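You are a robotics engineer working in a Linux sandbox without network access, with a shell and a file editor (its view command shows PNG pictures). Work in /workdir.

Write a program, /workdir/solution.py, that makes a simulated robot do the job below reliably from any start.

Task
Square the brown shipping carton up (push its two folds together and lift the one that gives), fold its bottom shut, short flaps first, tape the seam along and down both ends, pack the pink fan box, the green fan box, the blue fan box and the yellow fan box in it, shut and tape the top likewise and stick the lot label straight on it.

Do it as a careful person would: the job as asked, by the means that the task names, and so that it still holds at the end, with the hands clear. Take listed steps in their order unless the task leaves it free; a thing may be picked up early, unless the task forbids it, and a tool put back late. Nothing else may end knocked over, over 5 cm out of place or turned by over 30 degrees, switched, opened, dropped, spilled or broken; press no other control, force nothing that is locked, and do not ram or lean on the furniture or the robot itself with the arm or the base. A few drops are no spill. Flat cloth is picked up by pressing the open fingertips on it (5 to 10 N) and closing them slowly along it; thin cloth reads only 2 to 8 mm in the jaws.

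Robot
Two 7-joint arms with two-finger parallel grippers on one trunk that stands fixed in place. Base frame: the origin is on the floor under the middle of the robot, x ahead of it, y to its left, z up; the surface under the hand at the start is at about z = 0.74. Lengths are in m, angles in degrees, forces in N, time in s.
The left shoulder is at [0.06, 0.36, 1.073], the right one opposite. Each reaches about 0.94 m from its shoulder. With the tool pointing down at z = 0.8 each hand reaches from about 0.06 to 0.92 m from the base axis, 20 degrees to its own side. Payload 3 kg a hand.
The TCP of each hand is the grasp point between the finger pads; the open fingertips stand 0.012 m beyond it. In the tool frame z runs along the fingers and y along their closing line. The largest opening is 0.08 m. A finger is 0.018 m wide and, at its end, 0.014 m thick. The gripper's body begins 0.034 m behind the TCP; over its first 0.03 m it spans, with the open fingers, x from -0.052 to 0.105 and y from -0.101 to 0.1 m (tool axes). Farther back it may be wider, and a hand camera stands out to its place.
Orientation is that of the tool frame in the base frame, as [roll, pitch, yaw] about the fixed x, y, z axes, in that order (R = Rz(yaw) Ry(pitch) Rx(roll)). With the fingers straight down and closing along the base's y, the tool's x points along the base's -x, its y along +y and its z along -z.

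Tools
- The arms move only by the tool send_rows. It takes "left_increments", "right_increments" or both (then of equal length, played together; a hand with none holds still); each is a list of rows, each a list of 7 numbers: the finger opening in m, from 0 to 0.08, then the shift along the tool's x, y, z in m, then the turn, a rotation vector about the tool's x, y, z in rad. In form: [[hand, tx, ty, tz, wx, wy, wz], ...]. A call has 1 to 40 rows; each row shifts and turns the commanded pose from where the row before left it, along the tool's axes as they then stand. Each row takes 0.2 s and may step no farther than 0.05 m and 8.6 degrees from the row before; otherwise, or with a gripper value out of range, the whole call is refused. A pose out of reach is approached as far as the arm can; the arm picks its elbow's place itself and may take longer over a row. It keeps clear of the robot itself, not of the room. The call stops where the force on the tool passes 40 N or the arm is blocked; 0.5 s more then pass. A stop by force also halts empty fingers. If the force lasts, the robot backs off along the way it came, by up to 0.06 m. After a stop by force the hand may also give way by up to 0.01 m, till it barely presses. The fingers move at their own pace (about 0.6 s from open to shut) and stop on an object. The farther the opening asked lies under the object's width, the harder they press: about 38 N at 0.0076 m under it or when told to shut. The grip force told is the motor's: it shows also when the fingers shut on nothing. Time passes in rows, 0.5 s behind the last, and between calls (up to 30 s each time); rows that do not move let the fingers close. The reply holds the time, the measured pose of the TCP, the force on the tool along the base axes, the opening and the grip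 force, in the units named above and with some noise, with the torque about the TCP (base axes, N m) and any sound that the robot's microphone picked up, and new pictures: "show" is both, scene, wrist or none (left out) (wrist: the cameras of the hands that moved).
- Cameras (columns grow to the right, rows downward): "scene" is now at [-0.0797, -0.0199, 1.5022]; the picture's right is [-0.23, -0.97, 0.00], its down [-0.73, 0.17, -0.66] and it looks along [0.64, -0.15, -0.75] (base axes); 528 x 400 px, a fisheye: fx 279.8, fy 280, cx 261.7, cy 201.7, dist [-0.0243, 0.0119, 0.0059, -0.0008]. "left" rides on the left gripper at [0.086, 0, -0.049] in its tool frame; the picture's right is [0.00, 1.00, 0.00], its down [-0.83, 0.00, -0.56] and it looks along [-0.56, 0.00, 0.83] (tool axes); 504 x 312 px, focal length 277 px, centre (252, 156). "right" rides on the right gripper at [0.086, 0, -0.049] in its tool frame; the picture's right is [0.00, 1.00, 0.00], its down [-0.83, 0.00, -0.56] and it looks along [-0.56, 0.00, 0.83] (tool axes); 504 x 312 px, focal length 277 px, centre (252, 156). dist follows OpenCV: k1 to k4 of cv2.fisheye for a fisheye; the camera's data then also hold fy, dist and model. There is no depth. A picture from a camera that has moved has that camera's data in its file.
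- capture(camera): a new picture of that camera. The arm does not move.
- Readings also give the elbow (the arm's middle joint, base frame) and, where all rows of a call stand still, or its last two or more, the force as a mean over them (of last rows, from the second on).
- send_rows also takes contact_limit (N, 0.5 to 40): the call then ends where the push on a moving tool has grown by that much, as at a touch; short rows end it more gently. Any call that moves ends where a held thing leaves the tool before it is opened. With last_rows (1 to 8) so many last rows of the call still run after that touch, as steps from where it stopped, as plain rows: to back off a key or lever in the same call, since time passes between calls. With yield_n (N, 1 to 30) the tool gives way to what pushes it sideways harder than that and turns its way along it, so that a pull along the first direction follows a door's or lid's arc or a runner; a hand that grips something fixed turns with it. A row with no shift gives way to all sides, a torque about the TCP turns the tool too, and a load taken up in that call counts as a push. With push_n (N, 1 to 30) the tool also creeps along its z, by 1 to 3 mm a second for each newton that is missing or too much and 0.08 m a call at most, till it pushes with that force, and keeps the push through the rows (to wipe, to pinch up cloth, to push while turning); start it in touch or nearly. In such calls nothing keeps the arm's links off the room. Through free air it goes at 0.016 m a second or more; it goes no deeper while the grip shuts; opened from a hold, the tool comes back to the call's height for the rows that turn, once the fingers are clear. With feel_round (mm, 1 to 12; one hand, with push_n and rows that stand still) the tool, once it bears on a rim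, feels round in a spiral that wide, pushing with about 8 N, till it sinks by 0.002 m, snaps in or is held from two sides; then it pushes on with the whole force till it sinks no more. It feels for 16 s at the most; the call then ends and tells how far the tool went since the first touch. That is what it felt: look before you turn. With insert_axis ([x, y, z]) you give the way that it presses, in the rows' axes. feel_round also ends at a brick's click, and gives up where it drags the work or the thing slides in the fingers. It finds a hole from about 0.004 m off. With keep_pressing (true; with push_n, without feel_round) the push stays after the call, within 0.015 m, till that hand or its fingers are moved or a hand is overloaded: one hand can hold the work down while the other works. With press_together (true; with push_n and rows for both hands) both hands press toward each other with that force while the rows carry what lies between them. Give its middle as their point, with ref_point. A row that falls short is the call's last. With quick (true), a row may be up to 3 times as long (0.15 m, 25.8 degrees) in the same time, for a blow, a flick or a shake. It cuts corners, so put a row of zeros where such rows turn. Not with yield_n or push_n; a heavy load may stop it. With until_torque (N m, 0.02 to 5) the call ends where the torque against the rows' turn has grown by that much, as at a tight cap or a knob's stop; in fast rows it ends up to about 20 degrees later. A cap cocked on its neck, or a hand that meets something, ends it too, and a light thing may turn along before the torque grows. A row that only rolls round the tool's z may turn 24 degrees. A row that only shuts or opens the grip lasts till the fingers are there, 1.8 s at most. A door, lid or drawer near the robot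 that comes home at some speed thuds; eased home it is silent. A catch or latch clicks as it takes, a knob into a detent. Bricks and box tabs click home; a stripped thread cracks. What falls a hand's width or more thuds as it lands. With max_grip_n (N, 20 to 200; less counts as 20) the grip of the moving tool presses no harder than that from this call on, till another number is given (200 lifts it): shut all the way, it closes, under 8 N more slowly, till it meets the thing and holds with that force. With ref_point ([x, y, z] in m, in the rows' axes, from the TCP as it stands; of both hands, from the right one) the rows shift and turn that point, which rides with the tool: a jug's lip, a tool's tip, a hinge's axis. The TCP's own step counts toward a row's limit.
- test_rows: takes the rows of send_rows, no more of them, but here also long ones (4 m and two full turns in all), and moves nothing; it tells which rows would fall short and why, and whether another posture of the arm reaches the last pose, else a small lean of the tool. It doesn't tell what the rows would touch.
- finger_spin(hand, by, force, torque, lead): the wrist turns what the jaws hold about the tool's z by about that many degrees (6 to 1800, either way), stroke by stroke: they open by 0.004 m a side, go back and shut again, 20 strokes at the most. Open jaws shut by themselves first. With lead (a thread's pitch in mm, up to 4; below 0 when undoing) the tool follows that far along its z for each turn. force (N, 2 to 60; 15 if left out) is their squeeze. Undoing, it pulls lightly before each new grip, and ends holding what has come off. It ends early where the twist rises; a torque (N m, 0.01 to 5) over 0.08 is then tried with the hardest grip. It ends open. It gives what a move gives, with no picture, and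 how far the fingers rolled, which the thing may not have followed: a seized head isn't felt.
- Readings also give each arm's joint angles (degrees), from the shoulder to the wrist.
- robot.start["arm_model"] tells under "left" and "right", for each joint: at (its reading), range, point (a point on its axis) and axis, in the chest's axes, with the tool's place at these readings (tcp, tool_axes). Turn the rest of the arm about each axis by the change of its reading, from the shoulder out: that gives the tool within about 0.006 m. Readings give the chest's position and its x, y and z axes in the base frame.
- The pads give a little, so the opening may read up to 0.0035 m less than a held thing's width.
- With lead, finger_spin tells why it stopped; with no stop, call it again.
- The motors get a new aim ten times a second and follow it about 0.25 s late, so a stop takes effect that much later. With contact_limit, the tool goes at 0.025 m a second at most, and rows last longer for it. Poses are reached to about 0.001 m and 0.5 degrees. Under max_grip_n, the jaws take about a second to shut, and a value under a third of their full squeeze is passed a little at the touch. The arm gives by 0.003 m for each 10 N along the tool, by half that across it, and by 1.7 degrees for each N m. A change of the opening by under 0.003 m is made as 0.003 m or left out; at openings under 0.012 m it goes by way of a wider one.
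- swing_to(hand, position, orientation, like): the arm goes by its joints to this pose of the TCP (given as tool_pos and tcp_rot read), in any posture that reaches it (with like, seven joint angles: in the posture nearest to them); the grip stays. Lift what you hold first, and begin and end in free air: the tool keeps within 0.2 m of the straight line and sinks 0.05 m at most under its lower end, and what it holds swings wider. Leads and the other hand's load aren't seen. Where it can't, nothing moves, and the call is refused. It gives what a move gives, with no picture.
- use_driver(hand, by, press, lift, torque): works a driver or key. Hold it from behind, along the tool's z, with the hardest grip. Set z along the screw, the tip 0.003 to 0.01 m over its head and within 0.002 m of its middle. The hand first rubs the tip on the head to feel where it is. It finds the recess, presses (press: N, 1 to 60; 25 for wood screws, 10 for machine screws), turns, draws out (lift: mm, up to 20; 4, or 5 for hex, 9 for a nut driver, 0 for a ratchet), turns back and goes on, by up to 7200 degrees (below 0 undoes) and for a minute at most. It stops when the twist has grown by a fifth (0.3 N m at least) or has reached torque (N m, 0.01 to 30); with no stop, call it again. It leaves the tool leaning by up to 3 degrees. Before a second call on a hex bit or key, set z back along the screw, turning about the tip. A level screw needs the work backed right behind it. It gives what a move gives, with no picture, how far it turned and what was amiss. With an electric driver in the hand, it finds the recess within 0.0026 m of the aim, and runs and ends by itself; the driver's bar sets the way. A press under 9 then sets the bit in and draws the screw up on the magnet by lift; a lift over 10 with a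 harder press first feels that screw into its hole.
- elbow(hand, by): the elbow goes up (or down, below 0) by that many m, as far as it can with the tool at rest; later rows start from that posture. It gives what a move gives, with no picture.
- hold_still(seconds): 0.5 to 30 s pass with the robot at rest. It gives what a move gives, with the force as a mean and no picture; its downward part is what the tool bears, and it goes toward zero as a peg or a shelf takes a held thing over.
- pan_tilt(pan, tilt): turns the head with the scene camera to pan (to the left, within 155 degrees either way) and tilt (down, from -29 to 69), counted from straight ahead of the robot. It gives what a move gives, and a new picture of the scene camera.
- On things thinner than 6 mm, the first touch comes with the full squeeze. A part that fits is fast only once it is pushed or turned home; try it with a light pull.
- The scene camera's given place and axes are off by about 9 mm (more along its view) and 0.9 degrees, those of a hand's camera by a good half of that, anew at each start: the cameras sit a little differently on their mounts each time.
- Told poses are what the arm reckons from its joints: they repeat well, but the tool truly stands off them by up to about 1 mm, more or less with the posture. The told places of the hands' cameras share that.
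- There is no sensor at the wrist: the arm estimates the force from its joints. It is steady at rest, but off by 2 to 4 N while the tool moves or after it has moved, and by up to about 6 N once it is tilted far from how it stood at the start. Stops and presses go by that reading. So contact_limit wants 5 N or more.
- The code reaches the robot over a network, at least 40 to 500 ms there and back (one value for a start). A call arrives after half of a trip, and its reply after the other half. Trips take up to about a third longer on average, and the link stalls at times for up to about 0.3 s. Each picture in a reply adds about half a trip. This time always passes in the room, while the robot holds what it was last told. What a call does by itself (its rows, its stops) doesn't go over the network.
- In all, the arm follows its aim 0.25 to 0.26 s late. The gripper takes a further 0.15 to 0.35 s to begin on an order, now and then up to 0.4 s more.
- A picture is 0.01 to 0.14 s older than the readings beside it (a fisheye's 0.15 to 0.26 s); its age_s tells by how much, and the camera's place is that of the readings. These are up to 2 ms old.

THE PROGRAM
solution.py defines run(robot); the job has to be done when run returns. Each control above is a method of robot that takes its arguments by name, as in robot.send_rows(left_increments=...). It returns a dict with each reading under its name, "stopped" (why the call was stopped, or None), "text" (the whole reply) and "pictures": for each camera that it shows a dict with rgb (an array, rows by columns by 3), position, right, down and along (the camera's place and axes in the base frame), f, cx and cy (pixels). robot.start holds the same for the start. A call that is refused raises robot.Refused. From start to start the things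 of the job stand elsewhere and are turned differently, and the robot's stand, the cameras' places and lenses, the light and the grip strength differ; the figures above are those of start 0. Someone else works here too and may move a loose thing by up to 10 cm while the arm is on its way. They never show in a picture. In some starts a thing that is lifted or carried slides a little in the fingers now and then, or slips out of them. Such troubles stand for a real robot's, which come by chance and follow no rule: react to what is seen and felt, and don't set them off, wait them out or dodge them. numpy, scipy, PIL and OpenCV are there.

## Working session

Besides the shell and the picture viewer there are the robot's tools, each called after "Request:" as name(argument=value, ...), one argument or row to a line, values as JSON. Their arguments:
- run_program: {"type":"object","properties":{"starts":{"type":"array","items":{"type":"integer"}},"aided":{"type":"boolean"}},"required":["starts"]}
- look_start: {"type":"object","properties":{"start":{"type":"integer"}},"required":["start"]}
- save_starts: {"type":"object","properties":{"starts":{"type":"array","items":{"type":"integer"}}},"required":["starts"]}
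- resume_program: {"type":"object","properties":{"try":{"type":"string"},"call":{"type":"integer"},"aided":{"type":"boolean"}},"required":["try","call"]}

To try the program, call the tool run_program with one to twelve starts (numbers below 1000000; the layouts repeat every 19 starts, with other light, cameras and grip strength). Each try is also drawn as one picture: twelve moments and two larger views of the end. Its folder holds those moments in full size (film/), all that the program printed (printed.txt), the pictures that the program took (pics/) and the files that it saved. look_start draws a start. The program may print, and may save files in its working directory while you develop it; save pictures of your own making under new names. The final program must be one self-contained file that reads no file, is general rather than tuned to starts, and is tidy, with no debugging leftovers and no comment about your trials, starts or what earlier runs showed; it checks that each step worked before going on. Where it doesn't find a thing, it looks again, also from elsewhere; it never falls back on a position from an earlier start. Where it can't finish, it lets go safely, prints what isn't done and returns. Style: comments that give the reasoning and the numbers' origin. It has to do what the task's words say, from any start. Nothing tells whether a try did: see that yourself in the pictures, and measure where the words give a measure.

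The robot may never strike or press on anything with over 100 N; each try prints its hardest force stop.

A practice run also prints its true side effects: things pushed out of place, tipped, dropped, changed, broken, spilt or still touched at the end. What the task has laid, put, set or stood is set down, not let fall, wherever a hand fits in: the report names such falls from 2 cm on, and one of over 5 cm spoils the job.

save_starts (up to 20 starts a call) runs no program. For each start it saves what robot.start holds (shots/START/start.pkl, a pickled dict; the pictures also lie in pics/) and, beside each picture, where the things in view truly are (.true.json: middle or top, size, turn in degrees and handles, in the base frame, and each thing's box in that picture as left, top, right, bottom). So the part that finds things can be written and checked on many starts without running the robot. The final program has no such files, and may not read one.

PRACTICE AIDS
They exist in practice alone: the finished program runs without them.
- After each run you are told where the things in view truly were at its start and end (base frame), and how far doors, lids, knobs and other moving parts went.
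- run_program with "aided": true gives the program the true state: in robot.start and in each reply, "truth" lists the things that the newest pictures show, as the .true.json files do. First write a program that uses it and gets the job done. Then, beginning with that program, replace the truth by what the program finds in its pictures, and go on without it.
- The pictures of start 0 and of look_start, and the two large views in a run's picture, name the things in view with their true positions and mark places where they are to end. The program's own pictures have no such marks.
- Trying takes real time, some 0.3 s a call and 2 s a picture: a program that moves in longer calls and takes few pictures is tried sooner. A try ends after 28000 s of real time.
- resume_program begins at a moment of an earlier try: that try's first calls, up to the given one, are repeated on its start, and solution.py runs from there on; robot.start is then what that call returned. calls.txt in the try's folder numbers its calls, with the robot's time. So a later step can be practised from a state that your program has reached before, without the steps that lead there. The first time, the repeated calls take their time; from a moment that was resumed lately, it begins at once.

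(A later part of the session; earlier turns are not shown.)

```bash
cd /workdir && ls && cat lib0.py lib1.py lib2.py lib3.py
```

```text
aik.py
col.py
e1.py
e10.py
e11.py
e12.py
e13.py
e14.py
e15.py
e16.py
e2.py
e2_turn.py
e3.py
e4.py
e5.py
e6.py
e7.py
e8.py
e9.py
edge.py
k1.py
k10.py
k11.py
k12.py
k13.py
k2.py
k3.py
k4.py
k5.py
k6.py
k7.py
k8.py
k9.py
kin.py
last.sh
lay.py
lib0.py
lib1.py
lib2.py
lib3.py
mont.py
pics
runs
shots
solution.py
start0
tile.py
v
viz.py
import numpy as np, cv2, math
from scipy.spatial.transform import Rotation as Rot, Slerp
np.set_printoptions(precision=4, suppress=True, linewidth=200)
def unit(v):
    v=np.asarray(v,float); return v/np.linalg.norm(v)
def frame(z,y=None,x=None):
    z=unit(z)
    if y is not None:
        y=np.asarray(y,float); y=unit(y-z*(y@z)); x=np.cross(y,z)
    else:
        x=np.asarray(x,float); x=unit(x-z*(x@z)); y=np.cross(z,x)
    return np.column_stack([x,y,z])
def rot(axis,deg): return Rot.from_rotvec(unit(axis)*math.radians(deg)).as_matrix()
DOWN=frame([0,0,-1],[0,1,0])
CAMP=np.array([0.086,0,-0.049]); CAMR=np.array([[0,1,0],[-0.8275,0,-0.5615],[-0.5615,0,0.8275]]).T
def cam_pose(eye,target,up=(0,0,1)):
    a=unit(np.asarray(target,float)-eye); d=-np.asarray(up,float); d=unit(d-a*(d@a)); r=np.cross(d,a)
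    R=np.column_stack([r,d,a])@CAMR.T
    R=Rot.from_matrix(R).as_matrix()
    return np.asarray(eye,float)-R@CAMP,R
class Bot:
    def __init__(s,robot):
        s.r=robot; s.last=dict(robot.start); s.cmd={}; s.open={}
        for h in('left','right'):
            s.cmd[h]=s.pose(h); s.open[h]=min(0.08,s.last[h+'_opening'])
    def pose(s,h):
        return np.array(s.last[h+'_tool_pos']),Rot.from_euler('xyz',s.last[h+'_tcp_rot'],degrees=True).as_matrix()
    def call(s,name,**k):
        r=getattr(s.r,name)(**k); s.last.pop('heard',None); s.last.update(r); return r
    def move(s,left=None,right=None,step=0.04,ang=7.5,**kw):
        """each: list of waypoints (p,R,opening); both lists of same length are played together"""
        W={h:w for h,w in(('left',left),('right',right)) if w is not None}
        for h in W:
            if isinstance(W[h],tuple): W[h]=[W[h]]
        n=max(len(w) for w in W.values())
        cur={h:s.cmd[h] for h in W}; rows={h:[] for h in W}; op=dict(s.open)
        for i in range(n):
            seg={}; m=1
            for h,w in W.items():
                p,R,o=(list(w[min(i,len(w)-1)])+[None,None])[:3]
                p=cur[h][0] if p is None else np.asarray(p,float); R=cur[h][1] if R is None else R
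                if o is not None: op[h]=o
                rv=Rot.from_matrix(cur[h][1].T@R).as_rotvec()
                seg[h]=(p,R,rv)
                m=max(m,math.ceil(np.linalg.norm(p-cur[h][0])/step-1e-6),math.ceil(np.degrees(np.linalg.norm(rv))/ang-1e-6))
            for h,(p,R,rv) in seg.items():
                p0,R0=cur[h]
                for k in range(m):
                    Rk=R0@Rot.from_rotvec(rv*k/m).as_matrix()
                    rows[h].append([float(op[h])]+[float(v) for v in Rk.T@(p-p0)/m]+[float(v) for v in rv/m])
                cur[h]=(p,R)
        N=len(next(iter(rows.values())))
        for a in range(0,N,40):
            r=s.call('send_rows',**{h+'_increments':rows[h][a:a+40] for h in W},**kw)
            short=[k+': '+str(v) for k,v in r.items() if 'reach' in k or 'short' in k]
            if r['stopped'] or short:
                print('STOP',r['stopped'],short)
                if not getattr(s,'lax',False): raise RuntimeError('stop')
                for h in W: s.cmd[h]=s.pose(h); s.open[h]=op[h]
                return r
        for h in W: s.cmd[h]=cur[h]; s.open[h]=op[h]
        return r
    def swing(s,h,p,R,**k):
        r=s.call('swing_to',hand=h,position=[float(v) for v in p],orientation=[float(v) for v in Rot.from_matrix(R).as_euler('xyz',degrees=True)],**k)
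        s.cmd[h]=s.pose(h); return r
    def snap(s,c,name=None):
        r=s.call('capture',camera=c)
        if name: cv2.imwrite(name+'.png',r['pictures'][c]['rgb'][:,:,::-1])
        return r
    def show(s,tag=''):
        L=s.last
        print(tag,'t',L['clock'],*[f"| {h[0]} {L[h+'_tool_pos']} {L[h+'_tcp_rot']} F{L[h+'_contact_force']} o{L[h+'_opening']} g{L[h+'_finger_force']}" for h in('left','right')])
def truth(r):
    t=r.get('truth')
    if isinstance(t,dict): t=t.get('things',t)
    return {x['name']:x for x in (t or [])}

import pickle
def keep(b,h,name):
    r=b.snap(h)
    pickle.dump((r['pictures'][h]),open(name+'.pkl','wb'))
    cv2.imwrite(name+'.png',r['pictures'][h]['rgb'][:,:,::-1]); return r
def angles(r):
    T=truth(r)
    s=' '.join(f"{n.replace('brown shipping carton ','').replace(' flap','').replace(' ','_')}={t['now']}" for n,t in T.items() if 'now' in t)
    c=T.get('brown shipping carton')
    return s+(f" C{c['centre']} yaw{c['yaw']} tilt{c['tilt']}" if c else '')
Z=np.array([0,0,1.]);X=np.array([1.,0,0]);Y=np.array([0,1.,0])
P_='brown shipping carton '
def A(b,keys=None,cam='scene'):
    T=truth(b.snap(cam)); c=T.get('brown shipping carton')
    s=' '.join(f"{''.join(w[0] for w in n[len(P_):].split())}={t['now']}" for n,t in sorted(T.items()) if 'now' in t)
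    g=T.get('red tape gun')
    return s+(f" C{c['centre']} {c['yaw']} {c['tilt']}" if c else '')+(f" G{g['centre']} {g['yaw']} {g['tilt']}" if g else '')
def F(b,tag='',hands=('left','right')):
    L=b.last; print(tag,*[f"| {h[0]} {L[h+'_tool_pos']} F{L[h+'_contact_force']} T{L[h+'_wrist_torque']} o{L[h+'_opening']}" for h in hands])
def short_flaps(b,C,e,rim):
    f=np.cross(e,Z); R=frame(-Z,y=e)
    def at(s,lat,h): return (np.array([*C[:2],rim+h+0.012])+s*e*(0.122-lat+0.054)+f*0.027,R,0.08)
    def both(L,**k): return b.move(left=[at(1,*a) for a in L],right=[at(-1,*a) for a in L],**k)
    both([(-0.02,0.13),(-0.015,0.07)])
    both([(0.0,0.07),(0.025,0.063),(0.045,0.048),(0.057,0.025),(0.06,0.002)],step=0.008); F(b,'90'); print(A(b))
    both([(0.06,-0.030)],step=0.005); F(b,'125'); print(A(b))
    both([(0.06,0.01)],step=0.01); both([(0.06,0.06),(0.03,0.14)]); print(A(b))
def long_flaps(b,C,e,rim):
    f=np.cross(e,Z)
    def at(s,a,r=0.062,off=0.0):
        t=np.radians(a); o=np.array([*C[:2],rim])+s*f*0.087
        R=frame(-Z*math.cos(.44)-s*f*math.sin(.44),x=s*f)
        tip=o+(-s*f*np.sin(t)+Z*np.cos(t))*r+(s*f*np.cos(t)+Z*np.sin(t))*(0.002+off)
        return (tip-R@np.array([-0.009 if a<65 else 0.009,0,0.012]),R,0.06)
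    def both(L,**k): return b.move(left=[at(-1,*a) for a in L],right=[at(1,*a) for a in L],**k)
    up=lambda w,d:(w[0]+d,w[1],w[2])
    b.move(left=up(at(-1,0,off=0.02),Z*0.1),right=up(at(1,0,off=0.02),Z*0.1))
    both([(0,0.062,0.02)])
    both([(a,) for a in range(0,61,10)]+[(66,0.047),(75,0.047),(82,0.047)],step=0.008); F(b,'82'); print(A(b))
    b.move(left=up(at(-1,82,0.047),Z*0.1-f*0.03),right=up(at(1,82,0.047),Z*0.1+f*0.03),step=0.015); print(A(b))
GRIP=np.array([-0.126,-0.017,0.003]); ROLLER=np.array([0.1415,-0.0505,0.0]); DELTA=60
RT=rot(Y,-DELTA)@DOWN@rot(Z,180)
def gunframe(gam,d):
    u=-d; g=math.radians(gam)
    gx=math.cos(g)*u+math.sin(g)*Z; gy=-math.sin(g)*u+math.cos(g)*Z; return np.column_stack([gx,gy,np.cross(gx,gy)])
def gunpose(roller,gam,d,out=0):
    Gm=gunframe(gam,d); p=roller+Gm@(GRIP-ROLLER)
    return p,rot(d,out)@Gm@RT
def G(b,cam='scene'):
    T=truth(b.snap(cam)); g=T.get('red tape gun'); return g and {k:v for k,v in g.items() if k not in('name','size','box')}
def J(b,h): return b.last[h+'_joint angles']
def FR(b,tag): 
    L=b.last; p,R=b.pose('right'); Gm=R@RT.T; print(tag,'roller',p-Gm@(GRIP-ROLLER),'F',L['right_contact_force'],'T',L['right_wrist_torque'],'o',L['right_opening'],'LF',L['left_contact_force'],L.get('heard',''))
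def resume(b,h,p,R,o): b.cmd[h]=(p,R); b.open[h]=o
def holder(P,d,dirn,lean,o=0.08):
    w=rot(Z,dirn)@(-d); t=math.radians(lean); R=frame(-Z*math.cos(t)-w*math.sin(t),x=-w)
    return P-R@[-0.009,0,0.012],R,o
TABLE=0.74
def sind(a): return math.sin(math.radians(a))
def cosd(a): return math.cos(math.radians(a))
def az(a): return np.array([cosd(a),sind(a),0.])
def JJ(b,tag=''): print(tag,'L',np.round(J(b,'left')).astype(int),'R',np.round(J(b,'right')).astype(int),'t',b.last['clock'])
def down(yaw): return rot(Z,yaw)@DOWN
def end_hand(side,c,e,roll,half,tilt=None):
    n=-side*e; u=rot(e,roll)@Z; t=6*cosd(roll) if tilt is None else tilt
    R=frame(n*cosd(t)-u*sind(t),x=u)
    return c-n*half-R@[0,0,0.012],R,0.016
def ends(b,L,**k): return b.move(left=[end_hand(1,*a) for a in L],right=[end_hand(-1,*a) for a in L],**k)
def turn(b,c0,a0,r0,c1,a1,r1):
    """c0,c1 grip points; a azimuth of e; r roll"""
    e0,e1=az(a0),az(a1); h=0.1178
    hi=lambda c:np.array([c[0],c[1],1.02])
    ends(b,[(hi(c0),e0,r0,0.15),(c0,e0,r0,0.14)]); ends(b,[(c0,e0,r0,0.128)],step=0.01); JJ(b,'near')
    ends(b,[(c0,e0,r0,h)],step=0.003); F(b,'touch')
    ends(b,[(c0+Z*0.02,e0,r0,h)],step=0.01)
    L=[(hi(c0),e0,r0,h)]+[(hi(c0+(c1-c0)*t),az(a0+(a1-a0)*t),r0+(r1-r0)*t,h) for t in np.linspace(0,1,19)[1:]]+[(c1+Z*0.012,e1,r1,h)]
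    ends(b,L,step=0.02); F(b,'turned'); JJ(b)
    ends(b,[(c1,e1,r1,h)],step=0.003); F(b,'low')
    ends(b,[(c1,e1,r1,0.13)],step=0.004)
    ends(b,[(c1,e1,r1,0.145),(hi(c1),e1,r1,0.16)])
def carton(b):
    T=truth(b.snap('scene')); g=lambda n:np.array(T[P_+n]['centre']) if P_+n in T else None
    print({n[len(P_):]:(t['centre'],t.get('now')) for n,t in T.items() if P_ in n and 'wall' in n},T.get(P_[:-1],{}).get('centre'),T.get(P_[:-1],{}).get('yaw'))
def short2(b,C,a,rim,deep):
    e=az(a); f=np.cross(e,Z); R=frame(-Z,y=e)
    def at(s,lat,h): return (np.array([*C[:2],rim+h+0.012])+s*e*(0.122-lat+0.054)+f*0.027,R,0.08)
    def both(L,**k): return b.move(left=[at(1,*a) for a in L],right=[at(-1,*a) for a in L],**k)
    go(b,'left',at(1,-0.02,0.17)); go(b,'right',at(-1,-0.02,0.17))
    both([(-0.02,0.15),(-0.015,0.07)]); JJ(b,'short')
    both([(0.0,0.07),(0.025,0.063),(0.045,0.048),(0.057,0.025),(0.06,0.002)],step=0.008); F(b,'90')
    P=[(0.06,-0.030),(0.05,-0.033),(0.042,-0.036),(0.036,-0.038)] if deep else [(0.06,-0.03),(0.055,-0.036)]
    both(P,step=0.004); F(b,'deep'); print(A(b))
    b.call('hold_still',seconds=12)
    both(P[::-1][1:]+[(0.06,0.01)],step=0.006); both([(0.06,0.06),(0.03,0.15)]); print(A(b))
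def flap_hand(C,a,rim,s,ang,r=0.062,off=0.0,lean=25):
    f=np.cross(az(a),Z); o=np.array([*C[:2],rim])+s*f*0.087
    R=frame(-Z*cosd(lean)-s*f*sind(lean),x=s*f)
    tip=o+(-s*f*sind(ang)+Z*cosd(ang))*r+(s*f*cosd(ang)+Z*sind(ang))*(0.002+off)
    return (tip-R@np.array([-0.009 if ang<90-lean else 0.009,0,0.012]),R,0.06)
up=lambda w,d:(w[0]+d,w[1],w[2])
def long2(b,C,a,rim):
    f=np.cross(az(a),Z); at=lambda s,*k:flap_hand(C,a,rim,s,*k)
    def both(L,**k): return b.move(left=[at(-1,*k) for k in L],right=[at(1,*k) for k in L],**k)
    p=b.cmd['right'][0]; w=up(at(1,0,0.062,0.02),Z*0.1)
    b.move(left=(b.cmd['left'][0]+az(a)*0.1-f*0.1+Z*0.03,None)); go(b,'right',up(w,Z*0.03-az(a)*0.1))
    b.move(left=up(at(-1,0,0.062,0.02),Z*0.1),right=w); JJ(b,'long')
    both([(0,0.062,0.02)])
    both([(k,) for k in range(0,61,10)]+[(66,0.047),(75,0.047),(84,0.047)],step=0.008); F(b,'84'); print(A(b))
    b.call('hold_still',seconds=10)
    b.move(left=up(at(-1,84,0.047),Z*0.1-f*0.03),right=up(at(1,84,0.047),Z*0.1+f*0.03),step=0.015); print(A(b))
    p=b.cmd['right'][0]
    b.move(right=(p-az(a)*0.2+Z*0.05,None)); go(b,'right',(np.array([0.5,-0.52,1.1]),down(10))); JJ(b,'long done')
def hold_pose(C,a,top,h,eh=0.07,dirn=55,lean=30):
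    w=az(a+dirn); R=frame(-Z*cosd(lean)-w*sind(lean),x=w)
    return np.array([*C[:2],top+h])-az(a)*eh-R@[0.009,0,0.012],R,0.08
GR=np.array([-0.130,-0.017,0.0])
def gun_pick(b,g0,yaw,pitch=65):
    Gm=rot(Z,yaw); R=Gm@DOWN; h=g0+Gm@GR
    b.move(right=[(h+Z*0.15,R,0.05),(h+Z*0.04,R,0.05)]); b.move(right=(h,R,0.05),step=0.015)
    b.move(right=[(h,R,0.0)]*6,max_grip_n=20)
    nose=g0+Gm@[0.1535,-0.017,-0.029]
    b.move(right=[(nose+rot(Gm@Y,k)@(h-nose),R) for k in np.linspace(0,pitch,14)[1:]],step=0.012)
    b.move(right=[(None,None,0.0)]*4,max_grip_n=200)
    b.move(right=(b.cmd['right'][0]+Z*0.08,R),step=0.02); F(b,'gun up',['right'])
def gun_state(b):
    """true gun frame in the tool frame"""
    g=G(b); p,R=b.pose('right'); hd=np.array(g['handles'][0]); c=np.array(g['centre']); print(g)
    v=R.T@(c-p); print('centre in tool',v,'delta',np.degrees(np.arctan2(v[2],-v[0])),'r',np.hypot(v[0],v[2]))
    return np.degrees(np.arctan2(v[2],-v[0])),np.hypot(v[0],v[2])
def gpose(roller,gam,d,dl,r=0.130):
    Gm=gunframe(gam,d); return roller+Gm@(np.array([-r,-0.017,0])-ROLLER),Gm@rot(Y,-dl)@DOWN,0.0
def FG(b,tag,C,d,dl,r):
    L=b.last; p,R=b.pose('right'); Gm=R@(rot(Y,-dl)@DOWN).T; ro=p-Gm@(np.array([-r,-0.017,0])-ROLLER)-C; Fo=np.array(L['right_contact_force']); s=np.cross(Z,d)
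    print(tag,'roller e,lat,h',np.round([ro@d,ro@s,ro[2]],4),'F',np.round([Fo@d,Fo@s,Fo[2]],1),'T',np.round(np.array(L['right_wrist_torque'])@s,2),'o',L['right_opening'],'LF',L['left_contact_force'],str(L.get('heard',''))[:60])
SHO={'left':np.array([0.06,0.36,1.073]),'right':np.array([0.06,-0.36,1.073])}
def go(b,h,w,j7=None):
    p,R=w[0],w[1]; s=1 if h=='right' else -1
    v=p-R[:,2]*0.2-SHO[h]; j1=s*math.degrees(math.atan2(v[1],v[0]))
    if R[2,2]<-0.5:
        yaw=s*math.degrees(math.atan2(-R[1,0],-R[0,0])); k=(j1-yaw+225)%360-225
        like=[j1,15,0,110,0,60,k]
    else: like=[j1,30,0,120,90,80,j7]
    b.swing(h,p,R,like=like); p1,R1=b.pose(h)
    print('go',h,np.round(like).astype(int),np.round(J(b,h)).astype(int),'err',np.round((p1-p)*1000,1),np.round(np.degrees(Rot.from_matrix(R1@R.T).as_rotvec()),2),b.last['stopped'] or '')
def turn(b,c0,a0,c1,a1):
    e0,e1=az(a0),az(a1); h=0.1182; r0,r1=-90,0
    hi=lambda c,z=1.02:np.array([c[0],c[1],z])
    for s,hd in((1,'left'),(-1,'right')): go(b,hd,end_hand(s,hi(c0,1.08),e0,r0,0.19),-70)
    ends(b,[(hi(c0),e0,r0,0.15),(c0,e0,r0,0.14)]); ends(b,[(c0,e0,r0,0.128)],step=0.01); JJ(b,'near'); F(b); print(end_hand(1,c0,e0,r0,.128)[0],end_hand(-1,c0,e0,r0,.128)[0])
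    ends(b,[(c0,e0,r0,h)],step=0.003); F(b,'touch')
    ends(b,[(c0+Z*0.02,e0,r0,h)],step=0.01)
    L=[(hi(c0),e0,r0,h)]+[(hi(c0+(c1-c0)*t),az(a0+(a1-a0)*t),r0+(r1-r0)*t,h) for t in np.linspace(0,1,19)[1:]]+[(c1+Z*0.012,e1,r1,h)]
    r=ends(b,L,step=0.02); F(b,'turned'); JJ(b)
    ends(b,[(c1,e1,r1,h)],step=0.003); F(b,'low')
    ends(b,[(c1,e1,r1,0.13)],step=0.004)
    ends(b,[(c1,e1,r1,0.145),(hi(c1,1.0),e1,r1,0.16),(hi(c1,1.1),e1,r1,0.2,30)]); JJ(b,'out')
def hold_pose(C,a,top,h,eh=0.055,dirn=57,lean=36):
    w=az(a+dirn); R=frame(-Z*cosd(lean)-w*sind(lean),x=-w)
    return np.array([*C[:2],top+h])-az(a)*eh-R@[-0.009,0,0.012],R,0.08
def tape_pose(C,d,dl,r,e,h,gam,phi,N):
    """roller centre at (e,h); surface normal phi (0 start wall, 90 top, 180 far wall); N wanted push"""
    n=-d*cosd(phi)+Z*sind(phi); ro=C+d*e+Z*h
    p,R,o=gpose(ro,gam,d,dl,r); soft=np.cross(np.cross(Z,d),unit(ro-p))
    return p-N*(0.0004*Z*n[2]+0.0003*n+0.0029*soft*(soft@n)),R,o
def tape(b,C,a,top,dl,r,N=5.5,leg=0.06):
    d=-az(a); C=np.array([*C[:2],top]); L=0.1238; rr=0.012
    W=lambda *k:tape_pose(C,d,dl,r,*k); P=lambda t:FG(b,t,C,d,dl,r)
    b.move(right=[(b.cmd['right'][0]*[1,1,0]+Z*(top+0.36),None),W(0.2,0.10,285,0,0)])
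    f=np.cross(az(a),Z)
    b.move(right=[up(W(0.1,0.10,280,0,0),f*0.08),up(W(-0.1,0.10,280,0,0),f*0.05),W(-0.17,0.05,280,0,0),W(-0.16,-leg,280,0,0)],step=0.03); JJ(b,'start'); P('free'); keep(b,'right','t0'); keep(b,'scene','s0')
    b.move(right=W(-L-rr,-leg,280,0,N),step=0.005); P('wall')
    b.move(right=W(-L-rr,-0.03,280,0,N),step=0.005); P('wall')
    b.move(right=W(-L-rr,-0.003,280,0,N),step=0.005); P('wall')
    for ph in (30,60,90):
        b.move(right=[W(-L-rr*cosd(k),rr*sind(k)-0.003*cosd(k),280,k,N) for k in (ph-20,ph-10,ph)],step=0.004); P(ph)
    b.move(right=W(-0.1,rr,280,90,N),step=0.005); P('top')
    b.move(right=W(-0.075,rr,280,90,N),step=0.005); P('top'); print(A(b)); keep(b,'right','t1')
    H=lambda *k,**kw:hold_pose(C,a,top,*k,**kw)
    b.move(left=[H(0.012),up(H(0.03),az(a+80)*0.12),up(H(0.03),az(a+60)*0.25)],step=0.02); print(A(b)); P('alone')
    for e in (-0.03,0.02,0.07,0.112):
        b.move(right=W(e,rr,280+32*(e+0.075)/0.187,90,N),step=0.006); P(e)
    H2=lambda h:H(h,eh=-0.02,dirn=35,lean=25)
    b.move(left=[up(H2(0.05),az(a+30)*0.12),H2(0.02)]); b.move(left=H2(-0.006),step=0.003); P('held'); JJ(b)
    for ph in (120,150,180):
        b.move(right=[W(L-rr*cosd(k),rr*sind(k)+0.003*cosd(k),312,k,N) for k in (ph-30,ph-20,ph-10,ph)],step=0.004); P(ph)
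    for h in (-0.03,-leg):
        b.move(right=W(L+rr,h,312,180,N),step=0.005); P(h)
    keep(b,'right','t2'); JJ(b)
    b.move(right=W(L+rr+0.09,-leg,312,180,0),step=0.008); P('off')
    b.move(right=W(0.25,0.05,290,180,0),left=[H2(0.03)]); P('away')
    b.move(left=up(H2(0.1),az(a+30)*0.25)); print(A(b)); keep(b,'scene','s3')
def tape(b,C,a,top,dl,r,N=5.8,leg=0.06):
    d=-az(a); C=np.array([*C[:2],top]); L=0.1238; rr=0.012
    W=lambda *k:tape_pose(C,d,dl,r,*k); P=lambda t:FG(b,t,C,d,dl,r)
    b.move(right=[(b.cmd['right'][0]*[1,1,0]+Z*(top+0.36),None),W(0.2,0.10,285,0,0)])
    f=np.cross(az(a),Z)
    b.move(right=[up(W(0.1,0.10,280,0,0),f*0.08),up(W(-0.1,0.10,280,0,0),f*0.05),W(-0.17,0.05,280,0,0),W(-0.16,-leg,280,0,0)],step=0.03); JJ(b,'start')
    b.move(right=W(-L-rr,-leg,280,0,6.3),step=0.005); P('wall')
    b.move(right=W(-L-rr,-0.006,280,0,6.3),step=0.005); P('wall')
    corner=lambda s,k,g:W(s*(L-0.008*sind(k)+rr*cosd(k)),rr*sind(k)-0.006*cosd(k),g,90+s*(90-k),N)
    for ph in (30,60,90):
        b.move(right=[corner(-1,k,280) for k in (ph-20,ph-10,ph)],step=0.004); P(ph)
    b.move(right=W(-0.075,rr,280,90,N),step=0.005); P('top')
    H=lambda *k,**kw:hold_pose(C,a,top,*k,**kw)
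    b.move(left=[H(0.02),up(H(0.05,0.03,57,20),-f*0.16)],step=0.02); JJ(b,'aside')
    b.move(right=[W(e,rr,280+42*(e+0.075)/0.187,90,N) for e in np.linspace(-0.075,0.112,8)[1:]],step=0.006); P('end')
    b.move(left=H(0.02,-0.02),step=0.02); b.move(left=H(-0.016,-0.02),step=0.004); P('held'); JJ(b)
    for e,h in ((0.132,-0.001),(0.145,0.0),(0.140,-0.012)):
        b.move(right=W(e,h,322,0,0),step=0.003); P((e,h))
    for h in (-0.014,-0.03,-leg):
        b.move(right=W(L+rr,h,322,180,7),step=0.005); P(h)
    keep(b,'right','t2'); JJ(b)
    b.move(right=W(L+rr+0.09,-leg,322,180,0),step=0.008); P('off')
    b.move(right=W(0.25,0.05,290,180,0),left=[H(0.03,-0.02)]); P('away')
    b.move(left=up(H(0.15,-0.12,57,15),-f*0.05)); go(b,'left',(np.array([0.5,0.2,1.1]),DOWN)); print(A(b)); keep(b,'scene','s3')
def gun_back(b,g0,yaw,dl,r):
    Gm=rot(Z,yaw); R=Gm@DOWN; h=g0+Gm@[-r,-0.017,0]; nose=g0+Gm@[0.1535,-0.017,-0.029]
    at=lambda k,z=0:(nose+Z*z+rot(Gm@Y,k)@(h-nose),R)
    b.move(right=[at(dl,0.1),at(dl,0.015)],step=0.03); b.move(right=at(dl,0.002),step=0.004); F(b,'nose',['right'])
    b.move(right=[at(dl,0.002)]*4,max_grip_n=20)
    b.move(right=[at(k) for k in np.linspace(dl,0,14)[1:]],step=0.012); F(b,'laid',['right']); print(G(b))
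    b.move(right=[(None,None,0.05)]*5,max_grip_n=200); b.move(right=(h+Z*0.2,R)); print(G(b))
def cpose(b,cam='scene'):
    T=truth(b.snap(cam)); c=T.get(P_[:-1])
    if c is None: return None
    a=c['yaw']+180; e=az(a); f=np.cross(e,Z); return np.array(c['centre'])+f*0.087,a,T
def end_hand(side,c,e,roll,half,tilt=None,tl=None):
    n=-side*e; u=rot(e,roll)@Z; t=6*cosd(roll) if tilt is None else tilt
    if side==1 and tl is not None: t=tl
    R=frame(n*cosd(t)-u*sind(t),x=u)
    return c-n*half+u*0.009-R@[0.009,0,0.012],R,0.02
def turn(b,c0,a0,c1,a1,tl=6):
    e0,e1=az(a0),az(a1); h=0.1175; r0,r1=-90,0
    hi=lambda c,z=1.02:np.array([c[0],c[1],z])
    for s,hd in((1,'left'),(-1,'right')): go(b,hd,end_hand(s,hi(c0,1.08),e0,r0,0.19),-70)
    ends(b,[(hi(c0),e0,r0,0.15),(c0,e0,r0,0.14)]); ends(b,[(c0,e0,r0,0.128)],step=0.01)
    ends(b,[(c0,e0,r0,h)],step=0.003); F(b,'touch')
    ends(b,[(c0+Z*0.02,e0,r0,h)],step=0.01)
    L=[(hi(c0),e0,r0,h)]+[(hi(c0+(c1-c0)*t),az(a0+(a1-a0)*t),r0+(r1-r0)*t,h) for t in np.linspace(0,1,19)[1:]]+[(c1+Z*0.035,e1,r1,h)]
    r=ends(b,L,step=0.02)
    ends(b,[(c1+Z*0.035*(1-t),e1,r1,h,6,6+(tl-6)*min(1,t*1.15)) for t in np.linspace(0,1,13)[1:]],step=0.003); F(b,'low')
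    ends(b,[(c1,e1,r1,0.13,6,tl)],step=0.004)
    ends(b,[(c1,e1,r1,0.145,6,tl),(hi(c1,1.0),e1,r1,0.16,6,tl),(hi(c1,1.1),e1,r1,0.2,30)]); JJ(b,'out')
```

```bash
cd /workdir && for f in e1.py e14.py e15.py e16.py; do echo "#### $f"; cat $f; done; cat last.sh tile.py viz.py lay.py
```

```text
#### e1.py
def run(robot):
    b=Bot(robot)
    RL=frame([0,0,-1],x=[0,1,0]); RR=frame([0,0,-1],x=[0,-1,0])
    x=0.53; yl=0.035; yr=yl-0.41
    c=np.array([-0.009,0,0.012])
    pl=np.array([x,yl-0.001,0.7415]); pr=np.array([x,yr-0.0005,0.7415])
    L=lambda d:(pl-RL@c+d,RL,0.04); Rr=lambda d:(pr-RR@c+d,RR,0.04)
    b.move(left=L([0,0.01,0.12]),right=Rr([0,-0.01,0.12]))
    b.move(left=L([0,0.008,0.01]),right=Rr([0,-0.008,0.01]),step=0.02)
    b.move(left=L([0,0.008,0]),right=Rr([0,-0.008,0]),step=0.005)
    s=0.009
    b.move(left=L(-Y*s),right=Rr(Y*s),step=0.002); b.show('push')
    c2=np.array([-0.009,0,0.0])
    for a,s,tl,ll in ((4,.009,0,0),(10,.009,0,0),(15,.006,0,0),(25,.004,0,0),(40,.003,0,0),(50,.002,10,8),(60,0.002,20,17),(72,0.002,30,24)):
        t=np.radians(a)
        sh=0.170*(1-np.cos(t))
        p=pr+np.array([0,s,0.006+0.170*np.sin(t)])
        R=rot(X,-tl)@RR; R2=rot(X,-ll)@RL
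        q=pl+np.array([0,-sh-s,0.018*np.sin(np.radians(ll))])
        b.move(left=(q-R2@c,R2),right=(p-R@c2,R),step=0.004); b.show(a)
        if a>=60: print(angles(b.snap('scene')))
    p=p-Z*0.008
    b.move(right=(p-R@c2,R),step=0.004); b.show('down')
    q=q-R2@c
    b.move(left=[(q+Y*0.03+Z*0.005,R2),(q+Y*0.08+Z*0.1,R2),(q+Y*0.3+Z*0.25,DOWN)],step=0.02); b.show('away'); r=keep(b,'scene',f'sa'); print(angles(r))
    T=truth(r); a0=T['brown shipping carton left wall']['now']
    p0,R=b.pose('right'); o=np.array([0,T['brown shipping carton']['centre'][1]-0.12,0.7435])
    def at(a,pre): 
        v=rot(X,-(a-a0))@(p0-o); u=unit(v*[0,1,1]); return o+v-u*pre
    for a in (80,90,100,110,120,130,140,150):
        b.move(right=(at(a,0.005),R),step=0.005); b.show(a)
        if a>=140 or a==100: print(angles(b.snap('scene')))
    b.move(right=[(at(a,-0.003),R) for a in (140,130,120,110,100,90)]+[(at(80,-0.04),R)],step=0.006); print(angles(b.snap('scene')))
    b.move(right=([0.5,-0.45,1.05],DOWN)); print(angles(keep(b,'scene','a')))
#### e14.py
def run(robot):
    b=Bot(robot)
    c=np.array([0.541,-0.163,0.8285]); C=np.array([0.52,-0.2,0]); a=70; f=np.cross(az(a),Z)
    turn(b,c-X*0.02+Z*0.061,90,C+f*0.061+Z*(0.8765+0.02),a)
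    print(A(b)); carton(b)
    short2(b,C,a,0.923,True)
    long2(b,C,a,0.927); carton(b)
    H=lambda h:hold_pose(C,a,0.929,h)
    b.move(left=[H(0.14),H(0.07)]); JJ(b,'hold')
    b.move(left=H(0.005),step=0.008); F(b,'h'); print(A(b))
    b.move(left=H(-0.004),step=0.002); F(b,'h'); print(A(b)); keep(b,'scene','hold'); keep(b,'left','holdl')
    gun_pick(b,np.array([0.589,-0.511,0.769]),10); gun_state(b); keep(b,'right','gun')
#### e15.py
def run(robot):
    b=Bot(robot)
    C=np.array([0.5215,-0.2015,0]); a=70; f=np.cross(az(a),Z)
    H=lambda h,*k:hold_pose(C,a,0.929,h,0.055,*k)
    go(b,'left',H(0.16,35,20)); b.move(left=H(0.07,35,20))
    b.move(left=H(-0.008,35,20),step=0.006)
    b.move(left=[H(-0.008,42,25),H(-0.008,50,31),H(-0.008,57,36),H(-0.014,57,36)],ang=3,step=0.003); F(b,'h',['left'])
    g0=np.array([0.589,-0.511,0.769])
    gun_pick(b,g0,10); dl,r=gun_state(b)
    tape(b,C,a,0.929,dl,r)
    dl,r=gun_state(b)
    gun_back(b,g0,10,dl,r)
    b.move(right=([0.5,-0.5,1.1],DOWN)); carton(b)
    b.move(left=(C+az(a)*0.25+Z*1.02,rot(az(a-90),-20)@down(a-180+30))); keep(b,'left','lw'); go(b,'left',(np.array([0.5,0.2,1.1]),DOWN))
    b.move(right=(C-az(a)*0.25+Z*1.02,rot(az(a-90),20)@down(a-30))); keep(b,'right','rw'); go(b,'right',(np.array([0.5,-0.5,1.1]),DOWN))
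#### e16.py
def run(robot):
    b=Bot(robot)
    C=np.array([0.5215,-0.203,0]); a=70; e=az(a); f=np.cross(e,Z)
    turn(b,C+f*0.013+Z*0.889,a,C+f*0.060+Z*0.823,a,27); carton(b)
    go(b,'right',(np.array([0.5,-0.5,1.1]),DOWN)); print(A(b))
    c,a2,T=cpose(b); print(c,a2); C=C*0+[*(2*np.array(T[P_[:-1]]['centre'])-c)[:2],0]; print(C); e=az(a2); f=np.cross(e,Z)
    R=frame(-Z,y=e)
    go(b,'left',(C+f*0.027+Z*1.05,R)); keep(b,'left','in0'); keep(b,'scene','s0')
    T=truth(b.snap('scene')); print({k:v for k,v in T.items() if 'inside' in k or k==P_[:-1]})
    at=lambda de,df,z=0.78:(C+e*de+f*(0.027+df)+Z*z,R,0.05)
    b.move(left=at(0,0,0.95)); b.move(left=at(0,0),step=0.01); F(b,'in',['left']); JJ(b); print(A(b)); keep(b,'left','in1')
    for de,df in ((0,0.015),(0,-0.015),(0,0),(0.03,0),(-0.03,0),(0,0)):
        b.move(left=at(de,df),step=0.004); F(b,(de,df),['left']); print(A(b))
    b.move(left=at(0,0,1.0),step=0.02); print(A(b))
#!/bin/bash
ls -d /workdir/runs/* | tail -1
import sys,cv2,numpy as np
out=sys.argv[1]; cols=int(sys.argv[2]); sc=float(sys.argv[3]); fs=sys.argv[4:]
ims=[]
for f in fs:
    flip=f.endswith('@')
    f=f.rstrip('@')
    im=cv2.imread(f)
    if flip: im=im[::-1,::-1].copy()
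    im=cv2.resize(im,None,fx=sc,fy=sc,interpolation=cv2.INTER_CUBIC if sc>1 else cv2.INTER_AREA)
    cv2.putText(im,f.split('/')[-1][:-4],(3,14),0,0.5,(0,255,255),1)
    ims.append(im)
H=max(i.shape[0] for i in ims);W=max(i.shape[1] for i in ims)
rows=-(-len(ims)//cols)
M=np.zeros((rows*H,cols*W,3),np.uint8)
for k,i in enumerate(ims): M[k//cols*H:k//cols*H+i.shape[0],k%cols*W:k%cols*W+i.shape[1]]=i
cv2.imwrite(out,M)
import numpy as np, cv2, pickle, json
def load(f):
    if f.endswith('.pkl'): return pickle.load(open(f,'rb'))
    c=json.load(open(f[:-4]+'.json'))
    for k in('position','right','down','along'): c[k]=np.array(c[k])
    c['rgb']=cv2.imread(f)[:,:,::-1].copy(); return c
def project(c,P):
    d=np.asarray(P,float)-c['position']; x=d@c['right']; y=d@c['down']; z=d@c['along']
    if c.get('model')=='fisheye':
        r=np.hypot(x,y); th=np.arctan2(r,z); k=c['dist']; t=th*(1+k[0]*th**2+k[1]*th**4+k[2]*th**6+k[3]*th**8); s=t/np.maximum(r,1e-9)
        return np.stack([c['cx']+c['f']*x*s,c['cy']+c['fy']*y*s],-1)
    z=np.maximum(z,1e-6)
    return np.stack([c['cx']+c['f']*x/z,c['cy']+c['f']*y/z],-1)
def ortho(c,o,ex,ey,xr,yr,res,grid=0.01):
    """picture of plane o+x*ex+y*ey; x to the right, y up"""
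    xs=np.arange(xr[0],xr[1],res); ys=np.arange(yr[1],yr[0],-res)
    P=np.asarray(o)+xs[None,:,None]*np.asarray(ex)+ys[:,None,None]*np.asarray(ey)
    uv=project(c,P).astype(np.float32)
    im=cv2.remap(c['rgb'],uv[...,0],uv[...,1],cv2.INTER_CUBIC)[:,:,::-1].copy()
    if grid:
        ov=im.copy()
        for k in range(int(np.ceil(xr[0]/grid)),int(xr[1]/grid)+1):
            u=int(round((k*grid-xr[0])/res)); cv2.line(ov,(u,0),(u,im.shape[0]),(0,255,255) if k%5==0 else (200,200,200),1)
            if k%5==0 or grid/res>35: cv2.putText(im,f'{k*grid*1000:.0f}',(u+2,12),0,0.4,(0,255,255),1);cv2.putText(ov,f'{k*grid*1000:.0f}',(u+2,12),0,0.4,(0,255,255),1)
        for k in range(int(np.ceil(yr[0]/grid)),int(yr[1]/grid)+1):
            v=int(round((yr[1]-k*grid)/res)); cv2.line(ov,(0,v),(im.shape[1],v),(0,255,255) if k%5==0 else (200,200,200),1)
            if k%5==0 or grid/res>35: cv2.putText(im,f'{k*grid*1000:.0f}',(2,v-2),0,0.4,(0,255,255),1);cv2.putText(ov,f'{k*grid*1000:.0f}',(2,v-2),0,0.4,(0,255,255),1)
        im=cv2.addWeighted(im,0.7,ov,0.3,0)
    return im
import json,glob,numpy as np
def things(s):
    T={}
    for f in sorted(glob.glob(f'shots/{s}/pics/*.true.json')):
        t=json.load(open(f)); t=t if isinstance(t,list) else t.get('things',t)
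        for x in t: T.setdefault(x['name'],x)
    return T
if __name__=='__main__':
    names=set()
    for s in range(19):
        T=things(s); names|=set(T)
        g=lambda n:(f"{T[n]['centre'][0]:.2f},{T[n]['centre'][1]:5.2f},{T[n]['yaw']:4.0f}" if n in T else ' '*15)
        print(f'{s:2d}',*[g(n)+' |' for n in('brown shipping carton','red tape gun','label feeder','pink fan box','green fan box','blue fan box','yellow fan box')],[ (n[:8],g(n)) for n in T if 'leaf' in n or 'instr' in n])
    print([n for n in names if 'carton ' not in n])
```

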